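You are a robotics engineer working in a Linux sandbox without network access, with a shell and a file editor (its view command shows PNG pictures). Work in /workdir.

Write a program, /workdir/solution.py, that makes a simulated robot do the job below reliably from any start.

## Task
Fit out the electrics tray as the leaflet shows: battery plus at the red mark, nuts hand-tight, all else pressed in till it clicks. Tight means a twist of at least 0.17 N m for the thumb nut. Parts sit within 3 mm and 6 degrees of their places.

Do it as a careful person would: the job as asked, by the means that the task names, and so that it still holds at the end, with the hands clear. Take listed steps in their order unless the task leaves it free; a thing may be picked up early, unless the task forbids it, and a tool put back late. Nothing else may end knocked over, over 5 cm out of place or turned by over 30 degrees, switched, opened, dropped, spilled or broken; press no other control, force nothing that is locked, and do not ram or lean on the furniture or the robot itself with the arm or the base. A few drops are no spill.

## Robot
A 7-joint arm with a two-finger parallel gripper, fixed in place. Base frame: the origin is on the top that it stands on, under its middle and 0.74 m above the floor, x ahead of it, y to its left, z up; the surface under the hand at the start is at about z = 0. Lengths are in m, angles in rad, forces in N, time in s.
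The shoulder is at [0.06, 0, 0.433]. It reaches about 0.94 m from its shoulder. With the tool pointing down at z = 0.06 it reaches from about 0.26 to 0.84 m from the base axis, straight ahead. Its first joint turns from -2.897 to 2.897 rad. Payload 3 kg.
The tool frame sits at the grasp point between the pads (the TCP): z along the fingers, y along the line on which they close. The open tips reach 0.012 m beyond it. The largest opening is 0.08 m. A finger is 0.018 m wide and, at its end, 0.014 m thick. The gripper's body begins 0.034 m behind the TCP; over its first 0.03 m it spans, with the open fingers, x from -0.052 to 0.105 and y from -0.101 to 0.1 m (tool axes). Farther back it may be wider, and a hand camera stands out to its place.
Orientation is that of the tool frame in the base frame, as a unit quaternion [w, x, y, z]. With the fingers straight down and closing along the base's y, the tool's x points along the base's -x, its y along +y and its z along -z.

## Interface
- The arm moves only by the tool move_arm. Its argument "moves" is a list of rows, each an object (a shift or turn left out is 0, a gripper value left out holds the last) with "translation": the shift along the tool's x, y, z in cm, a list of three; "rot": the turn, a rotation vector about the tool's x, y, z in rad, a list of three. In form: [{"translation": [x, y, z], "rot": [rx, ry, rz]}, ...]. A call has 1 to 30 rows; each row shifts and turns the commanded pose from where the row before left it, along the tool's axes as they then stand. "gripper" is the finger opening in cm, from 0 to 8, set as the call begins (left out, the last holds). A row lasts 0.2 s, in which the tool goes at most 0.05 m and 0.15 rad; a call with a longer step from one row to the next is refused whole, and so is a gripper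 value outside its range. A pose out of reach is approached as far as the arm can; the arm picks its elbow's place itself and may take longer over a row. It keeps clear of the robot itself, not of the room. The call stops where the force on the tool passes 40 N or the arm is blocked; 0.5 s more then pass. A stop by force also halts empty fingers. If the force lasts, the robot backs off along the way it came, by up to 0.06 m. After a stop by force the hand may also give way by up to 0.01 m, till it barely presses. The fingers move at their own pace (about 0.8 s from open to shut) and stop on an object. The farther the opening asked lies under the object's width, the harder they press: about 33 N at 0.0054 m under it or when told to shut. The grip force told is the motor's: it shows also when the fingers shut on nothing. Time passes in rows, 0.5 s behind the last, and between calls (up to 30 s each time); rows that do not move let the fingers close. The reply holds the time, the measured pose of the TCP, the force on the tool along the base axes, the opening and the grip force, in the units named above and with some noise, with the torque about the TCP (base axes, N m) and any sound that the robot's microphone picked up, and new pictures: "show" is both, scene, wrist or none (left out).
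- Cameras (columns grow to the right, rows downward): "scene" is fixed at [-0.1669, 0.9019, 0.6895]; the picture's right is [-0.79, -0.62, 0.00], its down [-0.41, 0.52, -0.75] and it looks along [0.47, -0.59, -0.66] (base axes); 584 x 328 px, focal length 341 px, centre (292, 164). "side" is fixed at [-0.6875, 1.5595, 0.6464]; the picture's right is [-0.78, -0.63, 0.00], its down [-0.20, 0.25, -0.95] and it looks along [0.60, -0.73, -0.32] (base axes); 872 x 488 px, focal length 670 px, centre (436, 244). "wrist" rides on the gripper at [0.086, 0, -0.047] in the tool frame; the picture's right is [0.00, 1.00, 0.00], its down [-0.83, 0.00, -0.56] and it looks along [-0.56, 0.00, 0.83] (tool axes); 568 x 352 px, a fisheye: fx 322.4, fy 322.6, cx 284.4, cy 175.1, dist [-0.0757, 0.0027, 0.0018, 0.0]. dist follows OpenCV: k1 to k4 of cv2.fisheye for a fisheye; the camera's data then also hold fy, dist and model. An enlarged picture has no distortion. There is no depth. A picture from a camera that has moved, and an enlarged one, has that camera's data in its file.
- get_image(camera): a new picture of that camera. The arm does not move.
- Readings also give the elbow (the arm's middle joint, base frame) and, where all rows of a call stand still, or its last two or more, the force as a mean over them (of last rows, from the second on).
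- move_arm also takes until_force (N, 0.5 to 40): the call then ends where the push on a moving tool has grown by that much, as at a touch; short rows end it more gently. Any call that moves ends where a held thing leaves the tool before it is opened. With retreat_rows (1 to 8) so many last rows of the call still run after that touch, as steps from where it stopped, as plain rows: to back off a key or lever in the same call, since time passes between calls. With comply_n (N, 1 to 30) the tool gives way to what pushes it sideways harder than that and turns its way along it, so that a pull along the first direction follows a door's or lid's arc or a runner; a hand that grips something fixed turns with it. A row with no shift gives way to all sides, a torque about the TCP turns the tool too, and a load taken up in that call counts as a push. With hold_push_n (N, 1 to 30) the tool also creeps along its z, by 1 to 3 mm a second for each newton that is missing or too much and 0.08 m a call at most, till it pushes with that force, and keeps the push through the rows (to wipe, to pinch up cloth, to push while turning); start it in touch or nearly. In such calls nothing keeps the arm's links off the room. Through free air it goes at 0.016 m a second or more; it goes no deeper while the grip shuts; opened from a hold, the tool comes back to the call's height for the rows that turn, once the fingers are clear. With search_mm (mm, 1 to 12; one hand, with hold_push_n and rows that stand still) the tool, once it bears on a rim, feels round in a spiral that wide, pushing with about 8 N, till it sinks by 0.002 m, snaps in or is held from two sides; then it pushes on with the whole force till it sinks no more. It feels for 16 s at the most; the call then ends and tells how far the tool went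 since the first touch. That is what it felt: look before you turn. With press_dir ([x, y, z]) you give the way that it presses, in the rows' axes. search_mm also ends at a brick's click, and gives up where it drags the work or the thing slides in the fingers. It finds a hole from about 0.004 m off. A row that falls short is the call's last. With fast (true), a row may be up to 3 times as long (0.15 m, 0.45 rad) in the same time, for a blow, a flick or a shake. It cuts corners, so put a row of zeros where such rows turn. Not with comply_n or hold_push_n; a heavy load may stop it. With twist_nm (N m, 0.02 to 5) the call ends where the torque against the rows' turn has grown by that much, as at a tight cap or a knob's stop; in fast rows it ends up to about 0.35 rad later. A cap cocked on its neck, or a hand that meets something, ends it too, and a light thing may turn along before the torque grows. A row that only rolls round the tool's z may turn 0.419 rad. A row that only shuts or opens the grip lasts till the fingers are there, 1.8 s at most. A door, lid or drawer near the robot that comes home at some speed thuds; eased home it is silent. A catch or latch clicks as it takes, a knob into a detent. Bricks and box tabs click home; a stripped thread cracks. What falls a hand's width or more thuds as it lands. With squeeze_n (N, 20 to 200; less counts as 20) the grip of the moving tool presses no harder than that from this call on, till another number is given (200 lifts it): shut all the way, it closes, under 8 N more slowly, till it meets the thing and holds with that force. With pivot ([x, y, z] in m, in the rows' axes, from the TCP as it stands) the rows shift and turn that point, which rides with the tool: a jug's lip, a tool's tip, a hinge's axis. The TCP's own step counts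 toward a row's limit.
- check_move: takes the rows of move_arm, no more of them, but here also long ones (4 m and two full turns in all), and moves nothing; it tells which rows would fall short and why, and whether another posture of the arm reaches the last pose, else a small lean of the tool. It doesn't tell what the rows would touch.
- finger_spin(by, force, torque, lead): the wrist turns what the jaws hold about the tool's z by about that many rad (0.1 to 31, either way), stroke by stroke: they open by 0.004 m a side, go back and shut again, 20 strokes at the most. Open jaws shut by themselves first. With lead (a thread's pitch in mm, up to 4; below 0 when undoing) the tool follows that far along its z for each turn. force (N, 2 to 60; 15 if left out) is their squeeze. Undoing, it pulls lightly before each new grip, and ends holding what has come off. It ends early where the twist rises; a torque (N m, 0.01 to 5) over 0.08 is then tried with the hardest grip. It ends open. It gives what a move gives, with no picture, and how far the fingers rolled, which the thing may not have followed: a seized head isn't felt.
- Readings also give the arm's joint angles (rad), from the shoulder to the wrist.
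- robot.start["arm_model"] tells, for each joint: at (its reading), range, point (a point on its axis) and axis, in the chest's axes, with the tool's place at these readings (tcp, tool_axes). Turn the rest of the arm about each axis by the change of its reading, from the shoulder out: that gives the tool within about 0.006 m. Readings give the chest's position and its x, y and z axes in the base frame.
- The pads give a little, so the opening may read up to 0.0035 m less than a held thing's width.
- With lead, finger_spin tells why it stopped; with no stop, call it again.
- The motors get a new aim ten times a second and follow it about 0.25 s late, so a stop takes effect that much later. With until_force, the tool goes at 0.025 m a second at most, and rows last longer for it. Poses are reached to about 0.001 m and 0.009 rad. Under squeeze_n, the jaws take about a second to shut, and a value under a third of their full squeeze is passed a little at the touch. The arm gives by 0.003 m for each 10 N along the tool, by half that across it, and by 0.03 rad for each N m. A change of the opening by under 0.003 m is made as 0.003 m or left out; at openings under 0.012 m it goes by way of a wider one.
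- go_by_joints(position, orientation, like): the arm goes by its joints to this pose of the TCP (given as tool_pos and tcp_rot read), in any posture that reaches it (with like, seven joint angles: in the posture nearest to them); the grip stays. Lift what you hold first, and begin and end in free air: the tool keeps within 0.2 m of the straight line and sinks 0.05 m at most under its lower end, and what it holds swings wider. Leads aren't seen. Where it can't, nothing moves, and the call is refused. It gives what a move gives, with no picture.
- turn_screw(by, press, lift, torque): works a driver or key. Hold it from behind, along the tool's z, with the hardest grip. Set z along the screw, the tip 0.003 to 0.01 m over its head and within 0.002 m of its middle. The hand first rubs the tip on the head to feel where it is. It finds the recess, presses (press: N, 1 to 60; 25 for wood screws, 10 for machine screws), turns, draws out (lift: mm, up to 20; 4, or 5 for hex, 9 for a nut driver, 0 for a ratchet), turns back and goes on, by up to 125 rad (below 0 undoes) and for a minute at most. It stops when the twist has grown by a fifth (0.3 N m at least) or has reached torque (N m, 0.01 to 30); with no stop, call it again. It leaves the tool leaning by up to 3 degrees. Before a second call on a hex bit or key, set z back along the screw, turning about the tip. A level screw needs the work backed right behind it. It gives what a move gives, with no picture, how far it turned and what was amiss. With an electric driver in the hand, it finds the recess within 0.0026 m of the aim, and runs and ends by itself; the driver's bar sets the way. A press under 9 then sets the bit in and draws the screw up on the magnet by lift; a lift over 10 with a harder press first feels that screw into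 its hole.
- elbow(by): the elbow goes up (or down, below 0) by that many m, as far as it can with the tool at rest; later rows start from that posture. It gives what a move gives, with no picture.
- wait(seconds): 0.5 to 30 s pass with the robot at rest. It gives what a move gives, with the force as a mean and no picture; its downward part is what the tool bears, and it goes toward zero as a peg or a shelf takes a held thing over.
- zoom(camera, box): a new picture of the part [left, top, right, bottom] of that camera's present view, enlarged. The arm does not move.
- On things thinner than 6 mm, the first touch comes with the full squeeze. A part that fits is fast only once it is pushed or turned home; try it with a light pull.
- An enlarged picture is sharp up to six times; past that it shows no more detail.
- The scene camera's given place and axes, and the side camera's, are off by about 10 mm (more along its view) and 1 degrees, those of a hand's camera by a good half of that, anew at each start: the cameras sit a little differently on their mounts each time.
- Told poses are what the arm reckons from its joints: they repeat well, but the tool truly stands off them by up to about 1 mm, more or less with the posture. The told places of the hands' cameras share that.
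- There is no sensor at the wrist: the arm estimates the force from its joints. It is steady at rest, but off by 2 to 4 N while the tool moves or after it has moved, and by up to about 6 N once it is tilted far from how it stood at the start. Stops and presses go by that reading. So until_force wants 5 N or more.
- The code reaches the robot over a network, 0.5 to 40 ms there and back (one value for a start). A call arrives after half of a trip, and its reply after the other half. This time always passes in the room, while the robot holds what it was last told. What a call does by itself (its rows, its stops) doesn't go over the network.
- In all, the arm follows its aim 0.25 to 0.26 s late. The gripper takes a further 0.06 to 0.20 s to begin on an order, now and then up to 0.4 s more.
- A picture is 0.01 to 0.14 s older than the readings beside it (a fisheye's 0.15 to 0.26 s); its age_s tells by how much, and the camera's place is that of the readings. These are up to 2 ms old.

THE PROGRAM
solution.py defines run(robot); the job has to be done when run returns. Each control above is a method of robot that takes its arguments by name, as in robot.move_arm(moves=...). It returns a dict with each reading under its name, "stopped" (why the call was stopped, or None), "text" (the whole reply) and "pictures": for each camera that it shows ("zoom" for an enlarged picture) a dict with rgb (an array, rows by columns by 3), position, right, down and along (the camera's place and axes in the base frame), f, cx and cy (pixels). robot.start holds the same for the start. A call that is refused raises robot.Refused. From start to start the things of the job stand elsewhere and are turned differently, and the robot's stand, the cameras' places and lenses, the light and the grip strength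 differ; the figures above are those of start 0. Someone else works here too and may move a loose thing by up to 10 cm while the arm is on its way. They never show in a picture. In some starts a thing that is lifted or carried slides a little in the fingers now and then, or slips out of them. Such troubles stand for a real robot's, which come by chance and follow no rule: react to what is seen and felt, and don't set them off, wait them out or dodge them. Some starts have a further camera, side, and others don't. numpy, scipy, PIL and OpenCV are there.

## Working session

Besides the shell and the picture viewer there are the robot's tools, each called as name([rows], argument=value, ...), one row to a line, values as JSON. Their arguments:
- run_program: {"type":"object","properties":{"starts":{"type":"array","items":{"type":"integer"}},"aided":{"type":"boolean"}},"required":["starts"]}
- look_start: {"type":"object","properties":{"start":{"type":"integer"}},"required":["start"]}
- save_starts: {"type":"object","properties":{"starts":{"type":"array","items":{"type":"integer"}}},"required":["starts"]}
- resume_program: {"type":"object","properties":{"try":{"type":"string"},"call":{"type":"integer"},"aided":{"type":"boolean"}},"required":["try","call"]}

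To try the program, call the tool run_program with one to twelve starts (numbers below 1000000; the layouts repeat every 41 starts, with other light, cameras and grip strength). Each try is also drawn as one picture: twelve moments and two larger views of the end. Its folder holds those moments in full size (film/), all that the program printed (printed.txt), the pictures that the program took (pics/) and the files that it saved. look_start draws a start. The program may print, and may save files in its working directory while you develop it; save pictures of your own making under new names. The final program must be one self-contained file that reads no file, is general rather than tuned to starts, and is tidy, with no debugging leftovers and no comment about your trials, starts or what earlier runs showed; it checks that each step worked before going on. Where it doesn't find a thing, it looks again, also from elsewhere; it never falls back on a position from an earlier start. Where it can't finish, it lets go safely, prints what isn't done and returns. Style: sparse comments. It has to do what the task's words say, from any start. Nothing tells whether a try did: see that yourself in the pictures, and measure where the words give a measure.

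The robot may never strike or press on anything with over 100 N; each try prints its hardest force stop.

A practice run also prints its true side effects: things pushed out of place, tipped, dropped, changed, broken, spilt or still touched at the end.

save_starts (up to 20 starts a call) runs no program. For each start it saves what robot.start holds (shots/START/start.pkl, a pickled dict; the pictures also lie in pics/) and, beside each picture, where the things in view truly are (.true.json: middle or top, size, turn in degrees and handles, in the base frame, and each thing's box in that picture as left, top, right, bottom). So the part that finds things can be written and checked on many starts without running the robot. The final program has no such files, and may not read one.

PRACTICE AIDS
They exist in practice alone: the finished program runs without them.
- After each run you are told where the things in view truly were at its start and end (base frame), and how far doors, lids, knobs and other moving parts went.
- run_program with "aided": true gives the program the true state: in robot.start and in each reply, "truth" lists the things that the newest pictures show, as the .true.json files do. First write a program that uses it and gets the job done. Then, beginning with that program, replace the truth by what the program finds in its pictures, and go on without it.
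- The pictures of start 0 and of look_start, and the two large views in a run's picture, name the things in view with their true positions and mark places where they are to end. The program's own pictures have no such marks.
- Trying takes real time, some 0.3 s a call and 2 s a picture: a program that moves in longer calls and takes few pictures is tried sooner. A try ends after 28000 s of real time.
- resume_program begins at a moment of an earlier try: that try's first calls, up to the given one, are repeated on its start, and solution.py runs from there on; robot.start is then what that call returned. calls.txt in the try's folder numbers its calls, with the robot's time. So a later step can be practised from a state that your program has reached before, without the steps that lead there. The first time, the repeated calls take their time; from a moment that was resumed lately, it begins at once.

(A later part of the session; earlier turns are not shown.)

```bash
cd /workdir; sed -n 235,380p runs/047_start124/log.txt | cut -c1-200
```

```text
 409  580 ###### [10 A fuse -88]
 409  580 next_step <10 A fuse [379.9   5.7   2.6]> [10 A fuse -88] = Plan(10.6 10 A fuse P=[381.1   2.5  19.2]/y-59,t-17 drag->[471.1  84.3  19.2]/y-76,t-17 w0 ) 
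 409  580 inspect <10 A fuse [379.9   5.7   2.6]>
 413  588  view 58 (568, 568) drift [-0.   0.   0.2] tool [370.4  13.2 110.5]/y-45,t-25
 416  592  view 59 (568, 568) drift [ 0.2 -0.3  0.1] tool [381.9  12.8 110.6]/y-119,t-25
 416  592  locate <10 A fuse [379.9   5.7   2.6]> _ = Find([380.1   6.    2.7] z[-1.0, -0.02, -0.0] 0.97 R) ERR[ 0.1  0.  -0.3] tilt 90/90 
 416  592 next_step <10 A fuse [380.1   6.    2.7]> [10 A fuse -88] = Plan(10.9 10 A fuse P=[381.3   2.8  19.3]/y-59,t-17 drag->[469.9  91.8  19.3]/y-92,t-17 w0 ) 
 416  592 slide Plan(10.9 10 A fuse P=[381.3   2.8  19.3]/y-59,t-17 drag->[469.9  91.8  19.3]/y-92,t-17 w0 )
 421  602  view 60 (568, 568) drift [ 0. -0.  0.] tool [381.1   3.5  49.1]/y-59,t-17
 423  606   . move [381.4   3.3  19.5] F [ 1.3 -1.3  1.1] w0.0 ['stopped in row 10: UF']
 424  607   . move [381.5   3.3  19.5] F [ 0.9 -1.7 -0.1] w0.0 ['stopped in row 3: UF']
 424  607  descend [381.3   2.8  19.3]/y-59,t-17 [0. 0. 1.] 4 3 = 0.19 
 425  610  . move [407.7  30.   19.6] F [ 0.9 -0.1 -0.5] w0.0 ['stopped in row 15: the force on the tool passed its limit at 40 N (the readings are from after the stop)']
 426  612 inspect <10 A fuse [406.4  32.8   2.7]>
 429  614  view 61 (568, 568) drift [-0.3  0.  -0. ] tool [397.2  42.8  96.1]/y-60,t-17
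 432  620  view 62 (568, 568) drift [-0.5 -0.2  0.9] tool [413.2  36.5  97.2]/y-157,t-17
 432  620  locate <10 A fuse [406.4  32.8   2.7]> _ = Find([398.1  27.    3. ] z[-1.0, -0.03, 0.0] 0.86 R) ERR[-0.9 -0.  -0. ] tilt 89/90 
 432  620 next_step <10 A fuse [398.1  27.    3. ]> [10 A fuse -88] = Plan(6.4 10 A fuse P=[392.   26.8  14.9]/y-178,t-5 floor w19 ) 
 432  620 pick Plan(6.4 10 A fuse P=[392.   26.8  14.9]/y-178,t-5 floor w19 )
 437  627  view 63 (568, 568) drift [-0.1  0.   0. ] tool [392.2  27.3  54.6]/y-178,t-5
 437  627  sighted 10 A fuse True Find([398.7  26.6   3. ] z[-1.0, -0.01, 0.0] 0.83 R) ERR[-0.3 -0.4 -0. ] tilt 89/90  moved 0.9
 440  632  descend [392.6  26.5  14.9]/y-179,t-5 [0. 0. 1.] 4.25 = -0.13 
 443  635 = True 
 443  635 set_down [13.   0.   2.5]/y0,t90 [10 A fuse -88]
 443  635  free_spot <10 A fuse None> [13.   0.   2.5]/y0,t90 19.00 [391.9  26.1  49.2] [10 A fuse -88] = [-147.  -220.     2.5]/y0,t90 
 450  648  view 64 (568, 568) drift [0. 0. 0.] tool [-163.3 -220.3   34.5]/y-179,t-4
 450  648  in_hand 1.47 shift [-0.1 -1.3  0.8] turn [ 0.   0.1 -0.1] w17.7 ERR[ 0.1  0.  -0.1] tilt 90/90
 453  652  . move [-163.6 -221.7   14.8] F [0.1 1.  1.1] w17.7 ['stopped in row 5: UF']
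 454  652  release [-146.8 -220.6    2.5]/y0,t90 True
 456  655 next_step <10 A fuse [-156.3 -220.6    2.5]> [10 A fuse -88] = Plan(3.2 10 A fuse P=[-167.6 -220.6   15.5]/y-179,t45 Slot-98^3 w19 ) 
 456  655 pick Plan(3.2 10 A fuse P=[-167.6 -220.6   15.5]/y-179,t45 Slot-98^3 w19 )
 461  660  view 65 (568, 568) drift [0. 0. 0.] tool [-167.5 -220.4   55.6]/y-179,t45
 461  660  sighted 10 A fuse True Find([-155.9 -219.5    2.5] z[-1.0, -0.01, -0.0] 0.89 R) ERR[ 0.1  0.5 -0.5] tilt 90/90  moved 1.3
 464  665  descend [-167.2 -219.7   15.5]/y-179,t45 [0. 0. 1.] 5.30 = -0.25 
 467  669 = True 
 467  669 park [-99.4 -48.   28.2]/y-180,t168 [10 A fuse -98]
 468  672  . go_b [-157.2 -147.7  100.6] F [ 1.6 -2.   1. ] w0.0 ['stopped: the held thing left the tool']
 468  672 !park Trouble the arm was stopped on its way
 468  672 recover 
 468  672 hunt <10 A fuse None>
 472  674  view 66 (568, 977) drift [-0.2  0.1 -0. ] tool [-128.3  -85.9  237.1]/y-107,t-5
 478  680  view 67 (911, 1106) drift [-0.1  0.7 -0.2] tool [-104.3 -200.4  237.1]/y-227,t-5
 478  680  seek 10 A fuse Find([-46.9 -73.   26.9] z[0.02, -1.0, -0.0] 0.59 R)  5s
 478  680 inspect <10 A fuse [-46.9 -73.   26.9]>
 481  687  view 68 (568, 568) drift [-0.2  0.1 -0.3] tool [-53.2 -71.9 121.4]/y-227,t-5
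 484  693  view 69 (568, 568) drift [-0.1 -0.1 -0.2] tool [-48.1 -83.8 120.9]/y-107,t-5
 484  693  locate <10 A fuse [-46.9 -73.   26.9]> _ = Find([-46.2 -73.5  24.1] z[0.02, -1.0, -0.0] 0.60 R) ERR[  1.8 -25.5  -9.9] tilt 90/1 
 487  698  view 70 (568, 568) drift [-0.1  0.  -0.4] tool [-39.6 -74.1 120.8]/y12,t-6
 487  698  locate <10 A fuse [-46.9 -73.   26.9]> _ = Find([-45.9 -80.6  25.2] z[-0.0, 1.0, 0.1] 0.60 free) ERR[  2.1 -32.6  -8.8] tilt 84/1 
 487  698 next_step <10 A fuse [-45.9 -80.6  25.2]> [10 A fuse -88] = Plan(6.3 10 A fuse P=[-46.3 -79.8  38.5]/y-89,t2 floor w19 ) 
 487  698 pick Plan(6.3 10 A fuse P=[-46.3 -79.8  38.5]/y-89,t2 floor w19 )
 491  704  view 71 (568, 568) drift [-0.1 -0.1 -0.1] tool [-46.6 -80.2  79.4]/y-90,t-1
 491  704  sighted 10 A fuse True Find([-46.3 -78.6  25.2] z[-0.01, 1.0, 0.1] 0.56 R) ERR[  1.7 -30.6  -8.8] tilt 84/1  moved 2.1
 496  710  descend [-46.8 -77.7  38.5]/y-89,t2 [0. 0. 1.] 4.45 = 0.17 
 499  713 !pick Trouble the fingers missed the 10 A fuse
 499  713 recover 
 499  713 inspect <10 A fuse [-46.3 -78.6  25.2]>
 502  716  view 72 (568, 568) drift [-0.1 -0.1 -0.1] tool [-46.1 -82.5 119.2]/y-89,t-5
 505  721  view 73 (568, 568) drift [-0.2  0.1 -0.4] tool [-53.2 -72.1 119.6]/y-210,t-5
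 505  721  locate <10 A fuse [-46.3 -78.6  25.2]> _ = Find([-50.  -80.3  26.9] z[0.06, 1.0, -0.0] 0.50 R) ERR[ -2.  -32.3  -7.1] tilt 90/1 
 508  729  view 74 (568, 568) drift [-0.  -0.3 -0.2] tool [-40.3 -71.3 119.5]/y29,t-5
 508  729  locate <10 A fuse [-46.3 -78.6  25.2]> _ = Find([-48.8 -81.4  27.8] z[-0.02, 1.0, -0.0] 0.50 R) ERR[ -0.8 -33.4  -6.2] tilt 90/1 
 508  729 next_step <10 A fuse [-48.8 -81.4  27.8]> [10 A fuse -88] = Plan(5.3 10 A fuse P=[-49.  -72.7  40.4]/y-88,t-20 Slot-98^5 w19 ) 
 508  729 pick Plan(5.3 10 A fuse P=[-49.  -72.7  40.4]/y-88,t-20 Slot-98^5 w19 )
 512  735  view 75 (568, 568) drift [-0.1 -0.1 -0.3] tool [-48.7 -72.6  80.5]/y-89,t-20
 512  735  sighted 10 A fuse False Find([-50.1 -82.7  27.8] z[-0.02, 1.0, 0.0] 0.35 R) ERR[ -2.1 -34.7  -6.2] tilt 89/1  moved 1.9
 512  735 = False 
 512  735 inspect <10 A fuse [-48.8 -81.4  27.8]>
 515  737  view 76 (568, 568) drift [ 0.  -0.1 -0.1] tool [-47.8 -85.8 121.9]/y-89,t-5
 518  743  view 77 (568, 568) drift [-0.2  0.2 -0.2] tool [-56.2 -75.  121.7]/y-209,t-5
 518  743  locate <10 A fuse [-48.8 -81.4  27.8]> _ = Find([-46.6 -74.6  27.6] z[-0.01, -1.0, -0.0] 0.52 R) ERR[  1.4 -26.6  -6.4] tilt 90/1 
 521  750  view 78 (568, 568) drift [-0.1 -0.1 -0.1] tool [-42.6 -73.6 121.5]/y30,t-5
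 521  750  locate <10 A fuse [-48.8 -81.4  27.8]> _ = Find([-49.5 -73.6  23.8] z[0.0, -1.0, -0.0] 0.58 R) ERR[ -1.5 -25.6 -10.2] tilt 90/1 
 521  750 next_step <10 A fuse [-49.5 -73.6  23.8]> [10 A fuse -88] = Plan(12.0 10 A fuse P=[-49.5 -77.1  38.3]/y90,t0 drag->[-47.5 -92.1  38.3]/y90,t0 w0 ) 
 521  750 slide Plan(12.0 10 A fuse P=[-49.5 -77.1  38.3]/y90,t0 drag->[-47.5 -92.1  38.3]/y90,t0 w0 )
 525  763  view 79 (568, 568) drift [-0.1 -0.1 -0.3] tool [-49.4 -76.7  68.3]/y-269,t0
 528  768   . move [-49.2 -77.1  37.1] F [-2.1 -0.9  0.6] w0.0 ['stopped in row 9: UF']
 528  768  descend [-49.5 -77.1  38.3]/y90,t0 [0. 0. 1.] 4 3 = -1.24 
 530  772 inspect <10 A fuse [-49.  -87.5  23.9]>
 533  774  view 80 (568, 568) drift [-0.2  0.2 -0.1] tool [-50.  -83.2 118.3]/y89,t-5
 536  779  view 81 (568, 568) drift [ 0.1 -0.1 -0.4] tool [-55.3 -95.1 117.5]/y-149,t-6
 536  779  locate <10 A fuse [-49.  -87.5  23.9]> _ = Find([-46.  -79.6  26.9] z[0.0, 1.0, -0.0] 0.51 R) ERR[  2.  -31.6  -7.1] tilt 90/1 
 539  784  view 82 (568, 568) drift [-0.   0.1 -0.3] tool [-42.1 -93.7 117.7]/y-29,t-5
 539  784  locate <10 A fuse [-49.  -87.5  23.9]> _ = Find([-46.3 -73.3  26.6] z[0.02, -1.0, 0.0] 0.56 R) ERR[  1.7 -25.3  -7.4] tilt 89/1 
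 539  784 next_step <10 A fuse [-46.3 -73.3  26.6]> [10 A fuse -88] = Plan(4.5 10 A fuse P=[-46.1 -82.   40.1]/y-269,t-45 Slot-98^6 w19 ) 
 539  784 pick Plan(4.5 10 A fuse P=[-46.1 -82.   40.1]/y-269,t-45 Slot-98^6 w19 )
 544  792  view 83 (568, 568) drift [-0.1 -0.2 -0.2] tool [-45.8 -82.3  80.9]/y-269,t-44
 544  792  sighted 10 A fuse True Find([-45.8 -72.8  26.6] z[0.0, -1.0, -0.0] 0.41 R) ERR[  2.2 -24.8  -7.4] tilt 90/1  moved 0.9
 547  797  descend [-46.1 -82.   40.1]/y-269,t-45 [0. 0. 1.] 4.78 = 1.20 
 550  801 !pick Trouble the fingers missed the 10 A fuse
 550  801 recover 
 550  801 inspect <10 A fuse [-46.3 -73.3  26.6]>
 554  810  view 84 (568, 568) drift [-0.1  0.1  0. ] tool [-46.8 -69.5 120.9]/y-268,t-5
 557  819  view 85 (568, 568) drift [-0.2 -0.1 -0. ] tool [-38.8 -80.1 121. ]/y-29,t-5
 557  819  locate <10 A fuse [-46.3 -73.3  26.6]> _ = Find([-49.1 -72.7  27.8] z[0.01, -1.0, 0.0] 0.52 R) ERR[ -1.1 -24.7  -6.2] tilt 89/1 
 560  824  view 86 (568, 568) drift [-0.1 -0.1 -0.3] tool [-52.1 -81.3 120. ]/y-149,t-5
 560  824  locate <10 A fuse [-46.3 -73.3  26.6]> _ = Find([-49.1 -72.7  27.5] z[0.01, -1.0, 0.0] 0.57 R) ERR[ -1.1 -24.7  -6.5] tilt 89/1 
 560  824 next_step <10 A fuse [-49.1 -72.7  27.5]> [10 A fuse -88] = Plan(3.9 10 A fuse P=[-49.  -84.   40.6]/y-89,t45 Slot-78^3 w19 ) 
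 560  824 pick Plan(3.9 10 A fuse P=[-49.  -84.   40.6]/y-89,t45 Slot-78^3 w19 )
 564  830  view 87 (568, 568) drift [-0.  -0.4 -0.3] tool [-49.2 -84.2  81.4]/y-89,t45
 564  830  sighted 10 A fuse True Find([-50.  -73.4  27.6] z[-0.0, -1.0, 0.0] 0.69 R) ERR[ -2.  -25.4  -6.4] tilt 89/1  moved 1.3
 564  830 = False 
 564  830 next_step <10 A fuse [-50.  -73.4  27.6]> [10 A fuse -88] = Plan(4.7 10 A fuse P=[-50.  -82.1  40.7]/y-90,t40 Slot-78^6 w19 ) 
 564  830 pick Plan(4.7 10 A fuse P=[-50.  -82.1  40.7]/y-90,t40 Slot-78^6 w19 )
 568  834  view 88 (568, 568) drift [-0.1  0.  -0.2] tool [-50.4 -81.7  81.6]/y-90,t40
 568  834  sighted 10 A fuse True Find([-50.2 -73.1  27.6] z[-0.0, -1.0, 0.0] 0.66 R) ERR[ -2.2 -25.1  -6.4] tilt 89/1  moved 0.4
 574  840  descend [-50.2 -81.8  40.7]/y-90,t40 [0. 0. 1.] 5.30 = -0.29 
 577  844 !pick Trouble the fingers missed the 10 A fuse
 577  844 recover 
 577  844 inspect <10 A fuse [-50.2 -73.1  27.6]>
 580  848  view 89 (568, 568) drift [ 0.1 -0.1 -0.3] tool [-48.8 -84.1 121.6]/y-90,t-5
 583  852  view 90 (568, 568) drift [ 0.2 -0.1 -0.2] tool [-43.9 -72.  121.5]/y30,t-5
 583  852  locate <10 A fuse [-50.2 -73.1  27.6]> _ = Find([-46.6 -73.6  23.9] z[0.0, -1.0, -0.0] 0.59 R) ERR[  1.4 -25.6 -10.1] tilt 90/1 
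 586  859  view 91 (568, 568) drift [-0.1  0.2 -0.5] tool [-57.8 -73.4 121.2]/y-209,t-5
 586  859  locate <10 A fuse [-50.2 -73.1  27.6]> _ = Find([-46.5 -73.6  23.8] z[0.01, -1.0, -0.0] 0.58 R) ERR[  1.5 -25.6 -10.2] tilt 90/1 
 586  859 next_step <10 A fuse [-46.5 -73.6  23.8]> [10 A fuse -88] = Plan(12.7 10 A fuse P=[-46.5 -81.1  38.3]/y0,t0 drag->[-44.5 -96.1  38.3]/y0,t0 w0 ) 
 586  859 slide Plan(12.7 10 A fuse P=[-46.5 -81.1  38.3]/y0,t0 drag->[-44.5 -96.1  38.3]/y0,t0 w0 )
 590  870  view 92 (568, 568) drift [ 0.1 -0.  -0.5] tool [-46.5 -80.8  67.9]/y0,t0
 595  876   . move [-46.5 -80.5  36.9] F [0.4 0.3 0.2] w0.0 ['stopped in row 6: UF']
 595  876  descend [-46.5 -81.1  38.3]/y0,t0 [0. 0. 1.] 4 3 = -1.38 
 597  880 inspect <10 A fuse [-44.8 -87.2  23.8]>
 600  882  view 93 (568, 568) drift [ 0.2 -0.1 -0.4] tool [-37.  -89.8 117.3]/y0,t-5
 603  886  view 94 (568, 568) drift [ 0.   0.1 -0.1] tool [-48.1 -97.  118.1]/y-120,t-6
 603  886  locate <10 A fuse [-44.8 -87.2  23.8]> _ = Find([-48.8 -74.2  27. ] z[-0.01, -1.0, 0.0] 0.57 R) ERR[ -0.8 -26.2  -7. ] tilt 89/1 
 606  892  view 95 (568, 568) drift [-0.   0.1 -0.3] tool [-49.5 -84.9 117.7]/y-240,t-5
 606  892  locate <10 A fuse [-44.8 -87.2  23.8]> _ = Find([-45.9 -74.2  26.8] z[-0.0, -1.0, 0.0] 0.51 R) ERR[  2.1 -26.2  -7.2] tilt 89/1 
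 606  892 next_step <10 A fuse [-45.9 -74.2  26.8]> [10 A fuse -88] = Plan(6.2 10 A fuse P=[-45.9 -82.9  39.9]/y89,t-20 Slot-98^5 w19 ) 
 606  892 pick Plan(6.2 10 A fuse P=[-45.9 -82.9  39.9]/y89,t-20 Slot-98^5 w19 )
 610  898  view 96 (568, 568) drift [0.1 0.  0.1] tool [-45.6 -83.1  80.5]/y-269,t-19
 610  898  sighted 10 A fuse True Find([-45.8 -73.9  26.8] z[0.0, -1.0, 0.0] 0.50 R) ERR[  2.2 -25.9  -7.2] tilt 89/1  moved 0.3
 613  903  descend [-45.9 -82.9  39.9]/y89,t-20 [0. 0. 1.] 4.78 = -0.03 
 616  906 !pick Trouble the fingers missed the 10 A fuse
 616  906 recover 
 616  906 inspect <10 A fuse [-45.9 -74.2  26.8]>
 619  909  view 97 (568, 568) drift [-0.1  0.2 -0.1] tool [-46.9 -70.1 121.2]/y-269,t-5
 622  915  view 98 (568, 568) drift [ 0.1  0.1 -0. ] tool [-52.3 -81.8 120.9]/y-149,t-5
 622  915  locate <10 A fuse [-45.9 -74.2  26.8]> _ = Find([-49.2 -80.5  24.3] z[-0.0, 1.0, 0.0] 0.58 R) ERR[ -1.2 -32.5  -9.7] tilt 89/1 
 625  920  view 99 (568, 568) drift [-0.  -0.  -0.2] tool [-38.8 -81.1 120. ]/y-29,t-5
 625  920  locate <10 A fuse [-45.9 -74.2  26.8]> _ = Find([-49.2 -72.7  27.5] z[0.02, -1.0, 0.0] 0.55 R) ERR[ -1.2 -24.7  -6.5] tilt 89/1 
 625  920 next_step <10 A fuse [-49.2 -72.7  27.5]> [10 A fuse -88] = Plan(7.0 10 A fuse P=[-49.2 -76.2  40.6]/y-268,t30 floor w19 ) 
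 625  920 pick Plan(7.0 10 A fuse P=[-49.2 -76.2  40.6]/y-268,t30 floor w19 )
 630  929  view 100 (568, 568) drift [0.2 0.1 0.1] tool [-48.9 -76.5  81.1]/y-269,t29
 630  929  sighted 10 A fuse True Find([-49.3 -74.5  27.5] z[-0.0, -1.0, 0.0] 0.55 R) ERR[ -1.3 -26.5  -6.5] tilt 89/1  moved 2.1
 636  936  descend [-49.3 -78.   40.6]/y89,t30 [0. 0. 1.] 5.30 = 0.34 
 639  939 !pick Trouble the fingers missed the 10 A fuse
 639  939 recover 
```

View /workdir/runs/047_start124/film.png

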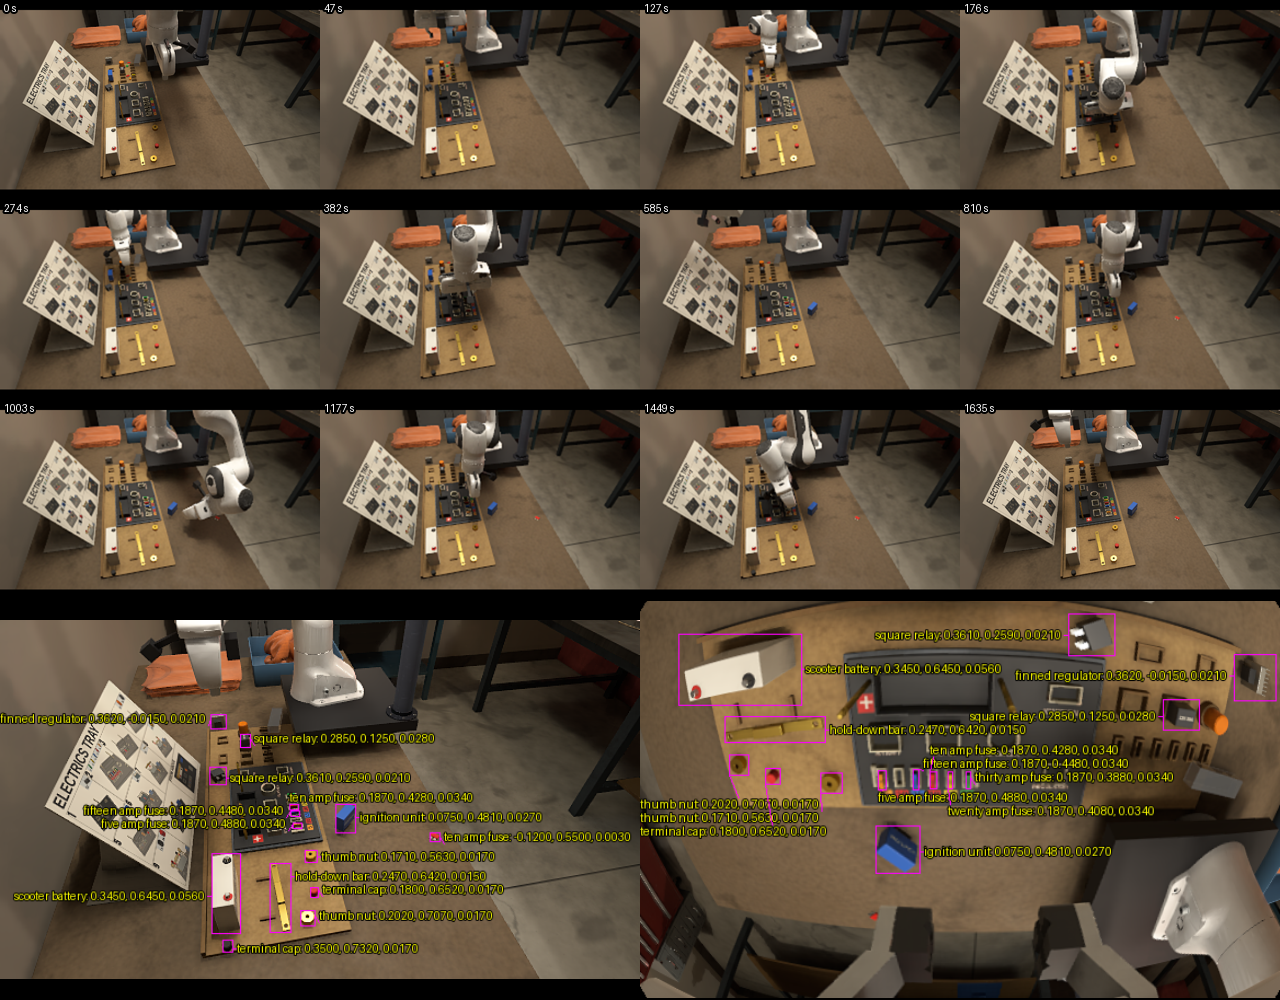

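```bash
cd /workdir; cat src/40_bench.py
```

```text
# ---------------------------------------------------------------- the bench

BOARD_TOP, PLATE_TOP = 9.0, 25.0
FUSE_SOCKETS = [(-108 + 20 * i, -48, 12.1, 26.1, 35) for i in range(6)]
SOCKETS = FUSE_SOCKETS + [(-100, 4, 37.2, 31.2, 40.6), (-35, 4, 37.2, 31.2, 40.6),
                          (95, -40, 29.1, 29.1, 37), (95, 58, 37.1, 21.1, 37)]
ROUND_SOCKET = (30, 4, 36, 40.5)
STUDS = [(-115, 67), (25, 67)]
STUD_TOP = 131.0
LABELS = [(x, -77, 16.5, 12.6) for x, *_ in FUSE_SOCKETS] + [(-120, 42, 22.4, 22.4)]
HOLDERS = ([(180 + 31 * i, -10, 13.8, 28, 18.2) for i in range(6)]
           + [(190, 50, 39.8, 33.8, 22.7), (255, 50, 39.8, 33.8, 22.7), (205, 115, 39.8, 23.8, 17), (300, 115, 32, 32, 17)])
ROUND_HOLDER = (320, 50, 38, 22.7)
RESTS = [(x, 40, 5.7, 30, 15.5) for x in (-310, -220)]
POCKETS = ([(*holder[:4], BOARD_TOP) for holder in HOLDERS[6:]] + [(*socket[:4], PLATE_TOP) for socket in SOCKETS[6:]]
           + [(*ROUND_HOLDER[:3], 0, BOARD_TOP), (*ROUND_SOCKET[:3], 0, PLATE_TOP)])
RAIL = (0, 156, 719.5, 7.7, 19.4)


def walls(x, y, w, d, top, foot, thick=3.0):
    boxes = Boxes()
    for s in (-0.5, 0.5):
        boxes += Boxes.block(thick, d, (foot, top), x + s * (w - thick), y)
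        boxes += Boxes.block(w, thick, (foot, top), x, y + s * (d - thick))
    return boxes


def round_wall(x, y, d, top, foot):
    R = rot(2, around(12))
    return Boxes(pose(R[:, :, 0] * (d / 2 - 1.5) + (x, y, (top + foot) / 2), R), [(1.5, d / 7.5, (top - foot) / 2)] * 12)


GROUND = (Boxes.span((-570, 600), (-355, 445), (-40, 0))
          + Boxes.span((-360, 360), (-110, 160), (-5, BOARD_TOP))
          + Boxes.block(290, 200, (0, 18)) + Boxes.block(280, 190, (0, PLATE_TOP)))
NESTS = sum([walls(*s, PLATE_TOP) for s in SOCKETS] + [walls(*h, BOARD_TOP) for h in HOLDERS]
            + [Boxes.block(6, 30, (PLATE_TOP, 33), -58 + s, -48) for s in (-61, 61)]
            + [Boxes.block(w, d, (0, top), x, y) for x, y, w, d, top in RESTS + [RAIL]],
            walls(-45, 58, 122, 47, 49, PLATE_TOP)
            + round_wall(*ROUND_SOCKET, PLATE_TOP) + round_wall(*ROUND_HOLDER, BOARD_TOP))
FITTINGS = sum([Boxes.block(6, 6, (PLATE_TOP, STUD_TOP), *s) for s in STUDS], NESTS)
ROOM = Boxes.span((-900, 900), (440, 600), (0, 1500)) + Boxes.span((600, 1100), (-360, 440), (0, 130))
LEAN = rot(0, -0.524)
LEAFLET = Boxes.span((-213, 213), (0, 60), (-4, 310)).at(pose(R=LEAN))
LEAFLET_ANYWHERE = Boxes.span((-350, 350), (-55, 60), (-4, 320)).at(pose((0, 229, 0), LEAN))
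STAND = (Boxes.span((-260, 148), (-135, 220), (66, 102)) + Boxes.drum(220, (98, 250), 40, 0)
         + Boxes.drum(170, (250, 520), 60, 0) + Boxes.block(90, 90, (66, 1200), -170, 170))


def tray_shape(step):
    shape = Shape(step)
    for x, y, w, d, top in SOCKETS:
        shape.box(w, d, (PLATE_TOP, top), x, y)
    x, y, d, top = ROUND_SOCKET
    shape.turned([(d, PLATE_TOP), (d, top)], x, y)
    for x, y, w, d in LABELS:
        shape.patch(w, d, (x, y, PLATE_TOP))
    return shape


def bench_shape():
    shape = tray_shape(6).box(719.5, 269.3, (0, BOARD_TOP), 0, 25.2, toned=False)
    for x, y, w, d, top in HOLDERS[:-1] + RESTS + [RAIL, (0, 0, 289.7, 199.7, 17.9)]:
        shape.box(w, d, (BOARD_TOP, top), x, y, toned=False)
    return shape


TRAY, ROUGH_TRAY, BENCH = tray_shape(4), tray_shape(9), bench_shape()
TRAY_MIDDLE = np.array([-10, -10, 30.0])
TRAY_CORNERS = np.array(list(itertools.product((-140, 130), (-95, 80), [30.0])))


def white_balance(views):
    bare = np.r_[grid(range(20, 66, 4), range(-85, -35, 4), [PLATE_TOP]), grid(range(60, 130, 4), range(-10, 20, 4), [PLATE_TOP])]
    grey = np.median([np.median(sample(view.rgb, view.project(bare)[:, None])[:, 0], 0) for view in views], 0)
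    return (grey[1] / grey).astype(np.float32)


def tray_candidates(view, count=2):
    """Likely poses of the tray in a view from high above, best first."""
    grain = 4.0
    centre = view.on_level(np.array(view.rgb.shape[1::-1]) / 2, 20)[0]
    xs, ys = centre[0] + steps(700, grain), centre[1] + steps(700, grain)
    rgb, valid = view.plan(xs, ys, 30)
    image = tone(rgb.astype(np.float32), 'bright')
    image[~valid] = np.median(image[valid])
    image = cv2.GaussianBlur(image, (0, 0), 1.0)
    model = np.ones((440, 440), np.float32)
    model[120:320, 75:365] = 0
    x, y, d, _ = ROUND_SOCKET
    cv2.circle(model, (220 + x, 220 + y), 17, 1.6, 3)
    for level, thickness, marks in ((1.6, 3, SOCKETS), (1.3, -1, LABELS)):
        for x, y, w, d, *_ in marks:
            a, b = (np.round(220 + np.array([x, y]) + s * np.array([w - 2, d - 2]) / 2).astype(int) for s in (-1, 1))
            cv2.rectangle(model, tuple(a.tolist()), tuple(b.tolist()), level, thickness)
    model = cv2.GaussianBlur(model, (0, 0), grain)
    X, Y = np.meshgrid(*[steps(184, grain)] * 2)
    found = []
    for yaw in around(120):
        uv = np.stack([X, Y], -1) @ rot(2, yaw)[:2, :2]
        mask = (abs(uv) < (157, 110)).all(-1)
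        template = sample(model, uv + 220)
        template = ((template - template[mask].mean()) * mask).astype(np.float32)
        mask = mask.astype(np.float32)
        total, squares = (cv2.matchTemplate(v, mask, cv2.TM_CCORR) for v in (image, image ** 2))
        spread = np.sqrt(np.maximum(squares - total ** 2 / mask.sum(), 0.03 * mask.sum()))
        score = cv2.matchTemplate(image, template, cv2.TM_CCORR) / spread / np.linalg.norm(template)
        i, j = np.unravel_index(score.argmax(), score.shape)
        found.append((score[i, j], pose((xs[j + len(X) // 2], ys[i + len(X) // 2], 0), rot(2, yaw))))
    best = []
    for score, T in sorted(found, key=lambda item: -item[0]):
        if all(abs(T - other)[:3, :3].max() > 0.3 for _, other in best):
            best.append((score, T))
    return [T for _, T in best[:count]]


def tray_in(view, T, reach=21, blockers=Boxes()):
    """The tray's pose near T in one view, and the share of its edges that the picture confirms."""
    centre = carry(T, [TRAY_MIDDLE])[0]
    patch = Patch(view, centre, 170, 'bright', 0.5, blockers)
    sight = unit(centre - view.eye)
    for slack, far, turn in ((3, reach, 0.06), (1.5, 3, 0.015)):
        poses = np.array([moved(T, np.r_[sight * depth, 0, 0, yaw], TRAY_MIDDLE)
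                          for yaw in steps(turn, slack / 150) for depth in steps(far * 0.8, 2 * slack)])
        shifts = grid(steps(far, slack), steps(far, slack), [0])
        scores = patch.sweep(ROUGH_TRAY, poses, shifts, slack)
        i, j = np.unravel_index(scores.argmax(), scores.shape)
        T = shifted(poses[i], shifts[j])
    T = fit(TRAY, [patch], T, [8, 8, 8, 0.02, 0.02, 0.02], (2.5, 1.5, 1, 0.6), TRAY_MIDDLE)
    good, due = support(TRAY, [patch], T)
    return T, good / max(due, 300)




def leaflet_in(views):
    """The room that the leaflet takes up, by its foot and its sides."""
    shape, foot, side, normal = Shape(8), 210 * EYE[0], 130 * LEAN[:, 2], -LEAN[:, 1]
    for a, b, out in ((-foot, foot, -LEAN[:, 2]), (foot, foot + side, EYE[0]), (-foot, side - foot, -EYE[0])):
        shape.edge(a, b, normal, normal, out, shape.FLAT, True)
    patches = [Patch(view, view.middle, 600, 'bright', 1.0) for view in views]
    poses, shifts = pose((0, 215, 0), rot(2, steps(0.16, 0.02))), grid(steps(160, 4), steps(52, 4), [0])
    scores = sum(patch.sweep(shape, poses, shifts, 4) for patch in patches)
    i, j = np.unravel_index(scores.argmax(), scores.shape)
    T = fit(shape, patches, shifted(poses[i], shifts[j]), [4, 4, 1, 1e-5, 1e-5, 0.02], (5, 3, 2))
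    good, due = support(shape, patches, T)
    return LEAFLET.at(T) if good > max(0.55 * due, 150) else LEAFLET_ANYWHERE
```

```bash
cd /workdir; for r in runs/047_*; do echo "== $r"; grep -n -B4 "limit at" $r/log.txt | grep -E "limit at|slide|push|pick|insert|press|park|set_down" | cut -c1-170; done; echo; grep -h "blocked\|fell short" runs/047_*/log.txt | cut -c1-200 | head -20; for r in runs/047_*; do echo $r $(grep -c "left the tool" $r/log.txt) drops $(grep -c " pick Plan" $r/log.txt) picks $(grep -c " slide Plan" $r/log.txt) slides $(grep -c "drive " $r/log.txt) drives $(grep -c "refused" $r/log.txt) refused; done
```

```text
== runs/047_start124
247: 425  610  . move [407.7  30.   19.6] F [ 0.9 -0.1 -0.5] w0.0 ['stopped in row 15: the force on the tool passed its limit at 40 N (the readings are from after the sto
450- 753 1086 slide Plan(10.2 10 A fuse P=[-50.  -76.8  39.2]/y-90,t0 drag->[-50.  -91.8  39.2]/y-90,t0 w0 )
454: 760 1104  . move [-49.7 -87.1  37.4] F [ 0.3  0.2 -0.6] w0.0 ['stopped in row 9: the force on the tool passed its limit at 40 N (the readings are from after the stop
556- 917 1361 slide Plan(12.4 10 A fuse P=[-49.5 -81.1  38.3]/y0,t0 drag->[-43.5 -96.1  38.3]/y0,t0 w0 )
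560: 924 1378  . move [-49.4 -87.3  37.1] F [ 0.3 -0.5 -2. ] w0.0 ['stopped in row 8: the force on the tool passed its limit at 40 N (the readings are from after the stop
== runs/047_start126
== runs/047_start127
103: 166  251  . move [183.5 -49.9  28.9] F [0.4 0.6 0. ] w0.0 ['stopped in row 18: the force on the tool passed its limit at 40 N (the readings are from after the stop)'
369: 601  836  . move [352.6  75.4  23.2] F [-0.3  1.1  0.5] w0.0 ['stopped in row 6: the force on the tool passed its limit at 40 N (the readings are from after the stop
== runs/047_start130
409: 738 1028   . move [ 93.3 -40.6  50.4] F [ 0.1  0.5 -0.5] w41.8 ['stopped in row 11: the force on the tool passed its limit at 40 N (the readings are from after the s
== runs/047_start132
253: 438  599  . move [312.5 199.8  18. ] F [-0.7 -0.9  0.8] w0.0 ['stopped in row 13: the force on the tool passed its limit at 40 N (the readings are from after the sto
== runs/047_start133
== runs/047_start134
31:  70  111  . move [369.6  37.7  21.3] F [ 1.4 -1.   0.8] w0.0 ['stopped in row 1: the force on the tool passed its limit at 40 N (the readings are from after the stop)
155: 291  432  . move [158.5 -13.7  28.9] F [-4.2 -0.5  1.5] w0.0 ['stopped in row 20: the force on the tool passed its limit at 40 N (the readings are from after the sto
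== runs/047_start136
== runs/047_start137
== runs/047_start138

runs/047_start124 1 drops 40 picks 8 slides 6 drives 1 refused
runs/047_start126 0 drops 43 picks 4 slides 21 drives 0 refused
runs/047_start127 3 drops 40 picks 7 slides 19 drives 25 refused
runs/047_start130 0 drops 33 picks 0 slides 30 drives 0 refused
runs/047_start132 1 drops 40 picks 4 slides 20 drives 6 refused
runs/047_start133 5 drops 40 picks 0 slides 23 drives 1 refused
runs/047_start134 0 drops 35 picks 2 slides 20 drives 3 refused
runs/047_start136 0 drops 32 picks 0 slides 26 drives 0 refused
runs/047_start137 0 drops 20 picks 0 slides 9 drives 1 refused
runs/047_start138 0 drops 27 picks 0 slides 18 drives 1 refused
```

```bash
cd /workdir; sed -n 90,112p runs/047_start127/log.txt | cut -c1-190; echo; sed -n 360,372p runs/047_start127/log.txt | cut -c1-190; echo; sed -n 394,418p runs/047_start130/log.txt | cut -c1-190; echo; sed -n 246,256p runs/047_start132/log.txt | cut -c1-190; echo; sed -n 24,34p runs/047_start134/log.txt | cut -c1-190;  sed -n 148,160p runs/047_start134/log.txt | cut -c1-190
```

```text
 148  217  !refused go_by_joints it found no way there; nothing moved [0.24, -0.13, 0.7, 2.94, -0.34, 0.38, -0.28] [-0.1, 0.24, 0.86, 2.98, -1.41, 0.22, 0.58]
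 148  217  !refused go_by_joints it found no way there; nothing moved [0.24, -0.13, 0.7, 2.94, -0.34, 0.38, -0.28] [0.07, 0.05, 0.78, 2.96, -0.87, 0.3, 0.15]
 148  217  !refused go_by_joints it found no way there; nothing moved [0.24, -0.13, 0.7, 2.94, -0.34, 0.38, -0.28] [-0.15, 0.25, 0.97, 2.91, -1.09, 0.27, 0.32]
 149  220  !refused go_by_joints it found no way there; nothing moved [0.23, -0.45, 0.01, 2.4, -0.33, 0.38, -0.27] [-0.1, 0.24, 0.86, 2.98, -1.41, 0.22, 0.58]
 152  226  view 21 (568, 568) drift [-0.5 -0.5  0.3] tool [148.3 -42.7 134.4]/y-59,t-17
 155  230  view 22 (568, 568) drift [0.  0.2 0.1] tool [143.6 -99.1 148.4]/y49,t-25
 155  230  locate <20 A fuse [163.  -74.3  11.7]> _ = Find([163.2 -74.6  11.7] z[0.99, 0.13, 0.0] 0.84 R) ERR[ 0.2 -0.6 -0.3] tilt 89/90 
 155  230 next_step <20 A fuse [163.2 -74.6  11.7]> [20 A fuse -28] = Plan(11.0 20 A fuse P=[174.2 -74.7  29.2]/y90,t34 drag->[185.5 -34.6  29.2]/y-205,t34 w0 ) 
 155  230 slide Plan(11.0 20 A fuse P=[174.2 -74.7  29.2]/y90,t34 drag->[185.5 -34.6  29.2]/y-205,t34 w0 )
 160  240  view 23 (568, 568) drift [ 0.1 -0.1 -0. ] tool [174.2 -58.1  54. ]/y-269,t34
 164  246   . move [173.8 -74.9  28.9] F [ 1.4 -0.7  4.1] w0.0 ['stopped in row 7: UF']
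 165  247   . move [174.1 -74.9  28.9] F [1.1 0.6 3.6] w0.0 ['stopped in row 3: UF']
 165  247  descend [174.2 -74.7  29.2]/y90,t34 [0.  0.6 0.8] 4 3 = -0.32 
 166  251  . move [183.5 -49.9  28.9] F [0.4 0.6 0. ] w0.0 ['stopped in row 18: the force on the tool passed its limit at 40 N (the readings are from after the stop)']
 167  252 inspect <20 A fuse [176.  -58.   11.8]>
 170  256  view 24 (568, 568) drift [0.2 0.5 0. ] tool [164.4 -36.9 104.1]/y-233,t2
 173  265  view 25 (568, 568) drift [-0.9  0.   0.3] tool [179.7 -44.8 106.2]/y-102,t-17
 173  265  locate <20 A fuse [176.  -58.   11.8]> _ = Find([172.5 -61.2  11.6] z[0.82, 0.58, -0.0] 0.87 R) ERR[ 0.5 -0.2  0.6] tilt 90/90 
 173  265 next_step <20 A fuse [172.5 -61.2  11.6]> [20 A fuse -28] = Plan(8.6 20 A fuse P=[172.5 -61.2  24.5]/y-234,t25 floor w19 ) 
 173  265 pick Plan(8.6 20 A fuse P=[172.5 -61.2  24.5]/y-234,t25 floor w19 )
 178  274  view 26 (568, 568) drift [-0.1  0.  -0. ] tool [172.9 -61.5  59.5]/y-234,t25
 178  274  sighted 20 A fuse True Find([172.5 -61.1  11.6] z[0.82, 0.58, -0.0] 0.16 R) ERR[ 0.5 -0.1  0.6] tilt 90/90 HIDDEN moved 0.1
 178  274  play _ = -0.00 

 590  808  view 78 (568, 568) drift [-0.5  0.5  0. ] tool [301.8  24.9 105.4]/y-119,t-17
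 590  808  locate <5 A fuse [293.2  14.2  11.5]> _ = Find([293.2  14.1  11.2] z[0.97, 0.23, -0.0] 0.93 R) ERR[ 0.2  0.1 -0.8] tilt 90/90 
 590  808 next_step <5 A fuse [293.2  14.1  11.2]> [5 A fuse -108] = Plan(16.5 5 A fuse P=[291.5  22.4  27.8]/y-180,t-17 drag->[350.5  97.4  27.8]/y-180,t-17 w0 ) 
 590  808 slide Plan(16.5 5 A fuse P=[291.5  22.4  27.8]/y-180,t-17 drag->[350.5  97.4  27.8]/y-180,t-17 w0 )
 594  816  view 79 (568, 568) drift [-0.3  0.7 -0.3] tool [291.7  23.1  57.2]/y-179,t-17
 597  820   . move [291.4  22.6  28.1] F [0.5 1.1 1.1] w0.0 ['stopped in row 9: UF']
 598  822   . move [291.4  22.5  28.1] F [0.2 0.8 1.4] w0.0 ['stopped in row 3: UF']
 598  822  descend [291.5  22.4  27.8]/y-180,t-17 [0. 0. 1.] 4 3 = 0.24 
 599  828  . move [339.   20.5  28.2] F [0.2 3.6 7.3] w0.0 ['out of reach, approached as far as the arm can: row 29 (row 29: joint 2, 7 at its end (1 is at the shoulder); short by 0.002 m an
 601  836  . move [352.6  75.4  23.2] F [-0.3  1.1  0.5] w0.0 ['stopped in row 6: the force on the tool passed its limit at 40 N (the readings are from after the stop)']
 602  838 inspect <5 A fuse [345.7  70.1  11.3]>
 607  844  view 80 (568, 568) drift [ 0.1 -0.3  0.2] tool [337.8  86.1 103.8]/y-244,t2
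 610  850  view 81 (568, 568) drift [ 0.5 -0.   0.5] tool [337.8  69.2 105.4]/y-4,t-17

 703  974 next_step <regulator [299.8 114.9  27.8]> [regulator 95] = Plan(0.5 regulator P=[299.8 114.9  37.5]/y0,t0 Seat95^0 w42 ) 
 703  974 pick Plan(0.5 regulator P=[299.8 114.9  37.5]/y0,t0 Seat95^0 w42 )
 708  979  view 86 (568, 568) drift [0.7 0.1 0.3] tool [300.  115.1  89.6]/y0,t0
 708  979  sighted regulator True Find([300.1 114.8  27.8] z[-0.0, -0.0, 1.0] 0.93 R) ERR[ 0.2 -1.2 -0.2] tilt 0/0  moved 0.4
 711  985  descend [300.1 114.8  37.5]/y0,t0 [0. 0. 1.] 14.00 = 1.00 
 714  990 = True 
 714  990 insert [ 95. -40.  25.]/y0,t180 [regulator 95]
 718  999  view 87 (568, 568) drift [0.5 0.1 0.2] tool [ 94.4 -40.1  79. ]/y0,t0
 718  999  in_hand 1.53 shift [-0.5  0.3 -0.3] turn [ 0.1 -1.3  0.3] w41.8 ERR[ 0.6 -1.7 -0.5] tilt 0/0
 725 1011   . move [ 94.5 -40.6  55.8] F [-0.5  2.   5.1] w41.8 ['stopped in row 9: UF']
 726 1014   . move [ 93.9 -40.9  53.7] F [ 0.8  1.8 -0.6] w41.8 ['stopped in row 12: UF']
 726 1014  drive [ 94.2 -40.3  54.4]/y0,t1 [regulator 95] = -0.77 
 730 1017  view 88 (568, 568) drift [0.6 0.1 0.2] tool [ 93.9 -40.5  77.6]/y0,t1
 730 1017  in_hand 1.60 shift [-0.8  0.2 -1.7] turn [-0.4 -0.9 -0.4] w41.8 ERR[ 0.2 -1.  -0.1] tilt 0/0
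 737 1025   . move [ 93.8 -40.5  53.6] F [0.3 1.5 2.1] w41.8 ['stopped in row 9: UF']
 738 1028   . move [ 93.3 -40.6  50.4] F [ 0.1  0.5 -0.5] w41.8 ['stopped in row 11: the force on the tool passed its limit at 40 N (the readings are from after the stop)']
 738 1028  drive [ 93.4 -40.5  52.7]/y0,t2 [regulator 95] = -2.37 
 742 1031  view 89 (568, 568) drift [ 0.6  0.3 -0.1] tool [ 93.2 -40.2  76.9]/y0,t2
 742 1031  in_hand 1.04 shift [-0.4 -0.1  2. ] turn [ 0.1 11.5  0.3] w41.8 ERR[-0.9 -1.6 -4.7] tilt 11/0
 749 1039   . move [ 89.1 -40.1  54.1] F [ 2.1  1.6 -1.4] w41.8 ['stopped in row 11: UF']
 750 1042   . move [ 89.3 -39.9  53.3] F [ 2.1  2.3 -2.7] w41.8 ['stopped in row 10: UF']
 750 1042  drive [ 91.1 -40.4  54.3]/y0,t-9 [regulator 95] = -0.98 
 754 1045  view 90 (568, 568) drift [0.6 0.1 0.3] tool [ 93.8 -40.6  79. ]/y0,t-9
 754 1045  in_hand 1.24 shift [-1.1  0.1  0.4] turn [ 0.2 -0.9  0.2] w41.8 ERR[ 0.9 -1.3 -5.5] tilt 1/11
 760 1052   . move [ 91.9 -40.3  59.3] F [2.6 1.3 1.9] w41.8 ['stopped in row 7: UF']

 429  584  locate <15 A fuse [297.6 170.8   2.2]> _ = Find([298.5 170.9   2.5] z[-0.99, 0.16, -0.0] 0.96 R) ERR[ 0.5 -0.1 -0.5] tilt 90/90 
 429  584 next_step <15 A fuse [298.5 170.9   2.5]> [15 A fuse -68] = Plan(10.0 15 A fuse P=[300.5 176.2  17. ]/y-105,t0 drag->[336.1 237.4  17. ]/y-72,t0 w0 ) 
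 429  584 slide Plan(10.0 15 A fuse P=[300.5 176.2  17. ]/y-105,t0 drag->[336.1 237.4  17. ]/y-72,t0 w0 )
 433  590  view 61 (568, 568) drift [ 0.  -0.3  0.4] tool [300.7 176.7  47.6]/y-105,t0
 436  594   . move [300.8 176.1  17.6] F [-0.8 -0.1  2.2] w0.0 ['stopped in row 8: UF']
 437  596   . move [301.1 176.4  17.6] F [-0.9 -0.5  1. ] w0.0 ['stopped in row 3: UF']
 437  596  descend [300.5 176.2  17. ]/y-105,t0 [0. 0. 1.] 4 3 = 0.68 
 438  599  . move [312.5 199.8  18. ] F [-0.7 -0.9  0.8] w0.0 ['stopped in row 13: the force on the tool passed its limit at 40 N (the readings are from after the stop)']
 439  600 inspect <15 A fuse [309.8 194.2   2.5]>
 442  602  view 62 (568, 568) drift [-0.  -0.5 -0.3] tool [304.4 186.7  95.4]/y-104,t-5
 445  607  view 63 (568, 568) drift [-0.  -0.3 -0.4] tool [300.7 200.4  96.6]/y-225,t-5

  62   97  locate <30 A fuse [372.4  28.4   5.8]> _ = Find([372.7  28.3   5.6] z[-0.69, 0.65, 0.3] 0.87 free) ERR[ 0.7  0.3 -0.4] tilt 72/71 
  62   97 next_step <30 A fuse [372.7  28.3   5.6]> [30 A fuse -8] = Plan(2.8 30 A fuse P=[368.1  36.5  18.7]/y-38,t14 Slot-98^1 w19 ) 
  62   97 pick Plan(2.8 30 A fuse P=[368.1  36.5  18.7]/y-38,t14 Slot-98^1 w19 )
  66  104  view 14 (568, 568) drift [ 0.5 -0.   0.3] tool [368.4  36.5  59.3]/y-38,t14
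  66  104  sighted 30 A fuse True Find([372.9  28.4   5.6] z[-0.7, 0.64, 0.3] 0.96 R) ERR[ 0.9  0.4 -0.4] tilt 72/71  moved 0.4
  66  104  play _ = -0.78 
  69  110  descend [368.6  37.1  18.5]/y-37,t14 [0. 0. 1.] 14.00 = 0.54 
  70  111  . move [369.6  37.7  21.3] F [ 1.4 -1.   0.8] w0.0 ['stopped in row 1: the force on the tool passed its limit at 40 N (the readings are from after the stop)']
  74  114 !pick Trouble the fingers missed the 30 A fuse
  74  114 recover 
  74  114 inspect <30 A fuse [372.9  28.4   5.6]>
 281  411  locate <10 A fuse [165.  -52.9  11.4]> _ = Find([164.8 -52.9  11.4] z[-1.0, -0.05, 0.0] 0.89 R) ERR[-0.2  0.1 -0.6] tilt 89/90 
 281  411 next_step <10 A fuse [164.8 -52.9  11.4]> [10 A fuse -48] = Plan(11.4 10 A fuse P=[162.6 -55.3  28.9]/y45,t34 drag->[160.6  11.7  28.9]/y45,t34 w0 ) 
 281  411 slide Plan(11.4 10 A fuse P=[162.6 -55.3  28.9]/y45,t34 drag->[160.6  11.7  28.9]/y45,t34 w0 )
 287  422  view 41 (568, 568) drift [ 0.1  0.5 -0.1] tool [175.3 -43.6  53. ]/y44,t34
 289  426   . move [162.3 -55.2  28.9] F [-2.3  0.3  1.1] w0.0 ['stopped in row 10: UF']
 290  428   . move [162.3 -55.4  28.9] F [-2.3  0.4  1.3] w0.0 ['stopped in row 3: UF']
 290  428  descend [162.6 -55.3  28.9]/y45,t34 [0.4 0.4 0.8] 4 3 = -0.16 
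 291  432  . move [158.5 -13.7  28.9] F [-4.2 -0.5  1.5] w0.0 ['stopped in row 20: the force on the tool passed its limit at 40 N (the readings are from after the stop)']
 292  433 inspect <10 A fuse [161.9 -13.   11.4]>
 296  440  view 42 (568, 568) drift [0.3 0.3 0.1] tool [150.6 -14.1 105.5]/y12,t-16
 300  447  view 43 (568, 568) drift [0.  0.4 0.4] tool [142.8   7.  103.5]/y-226,t2
 300  447  locate <10 A fuse [161.9 -13.   11.4]> _ = Find([160.5 -22.6  11.5] z[-0.97, 0.26, -0.0] 0.91 R) ERR[-0.5  0.4 -0.5] tilt 90/90 
 300  447 next_step <10 A fuse [160.5 -22.6  11.5]> [10 A fuse -48] = Plan(9.2 10 A fuse P=[157.1 -21.7  24. ]/y-183,t20 floor w21 SKEW) 
```

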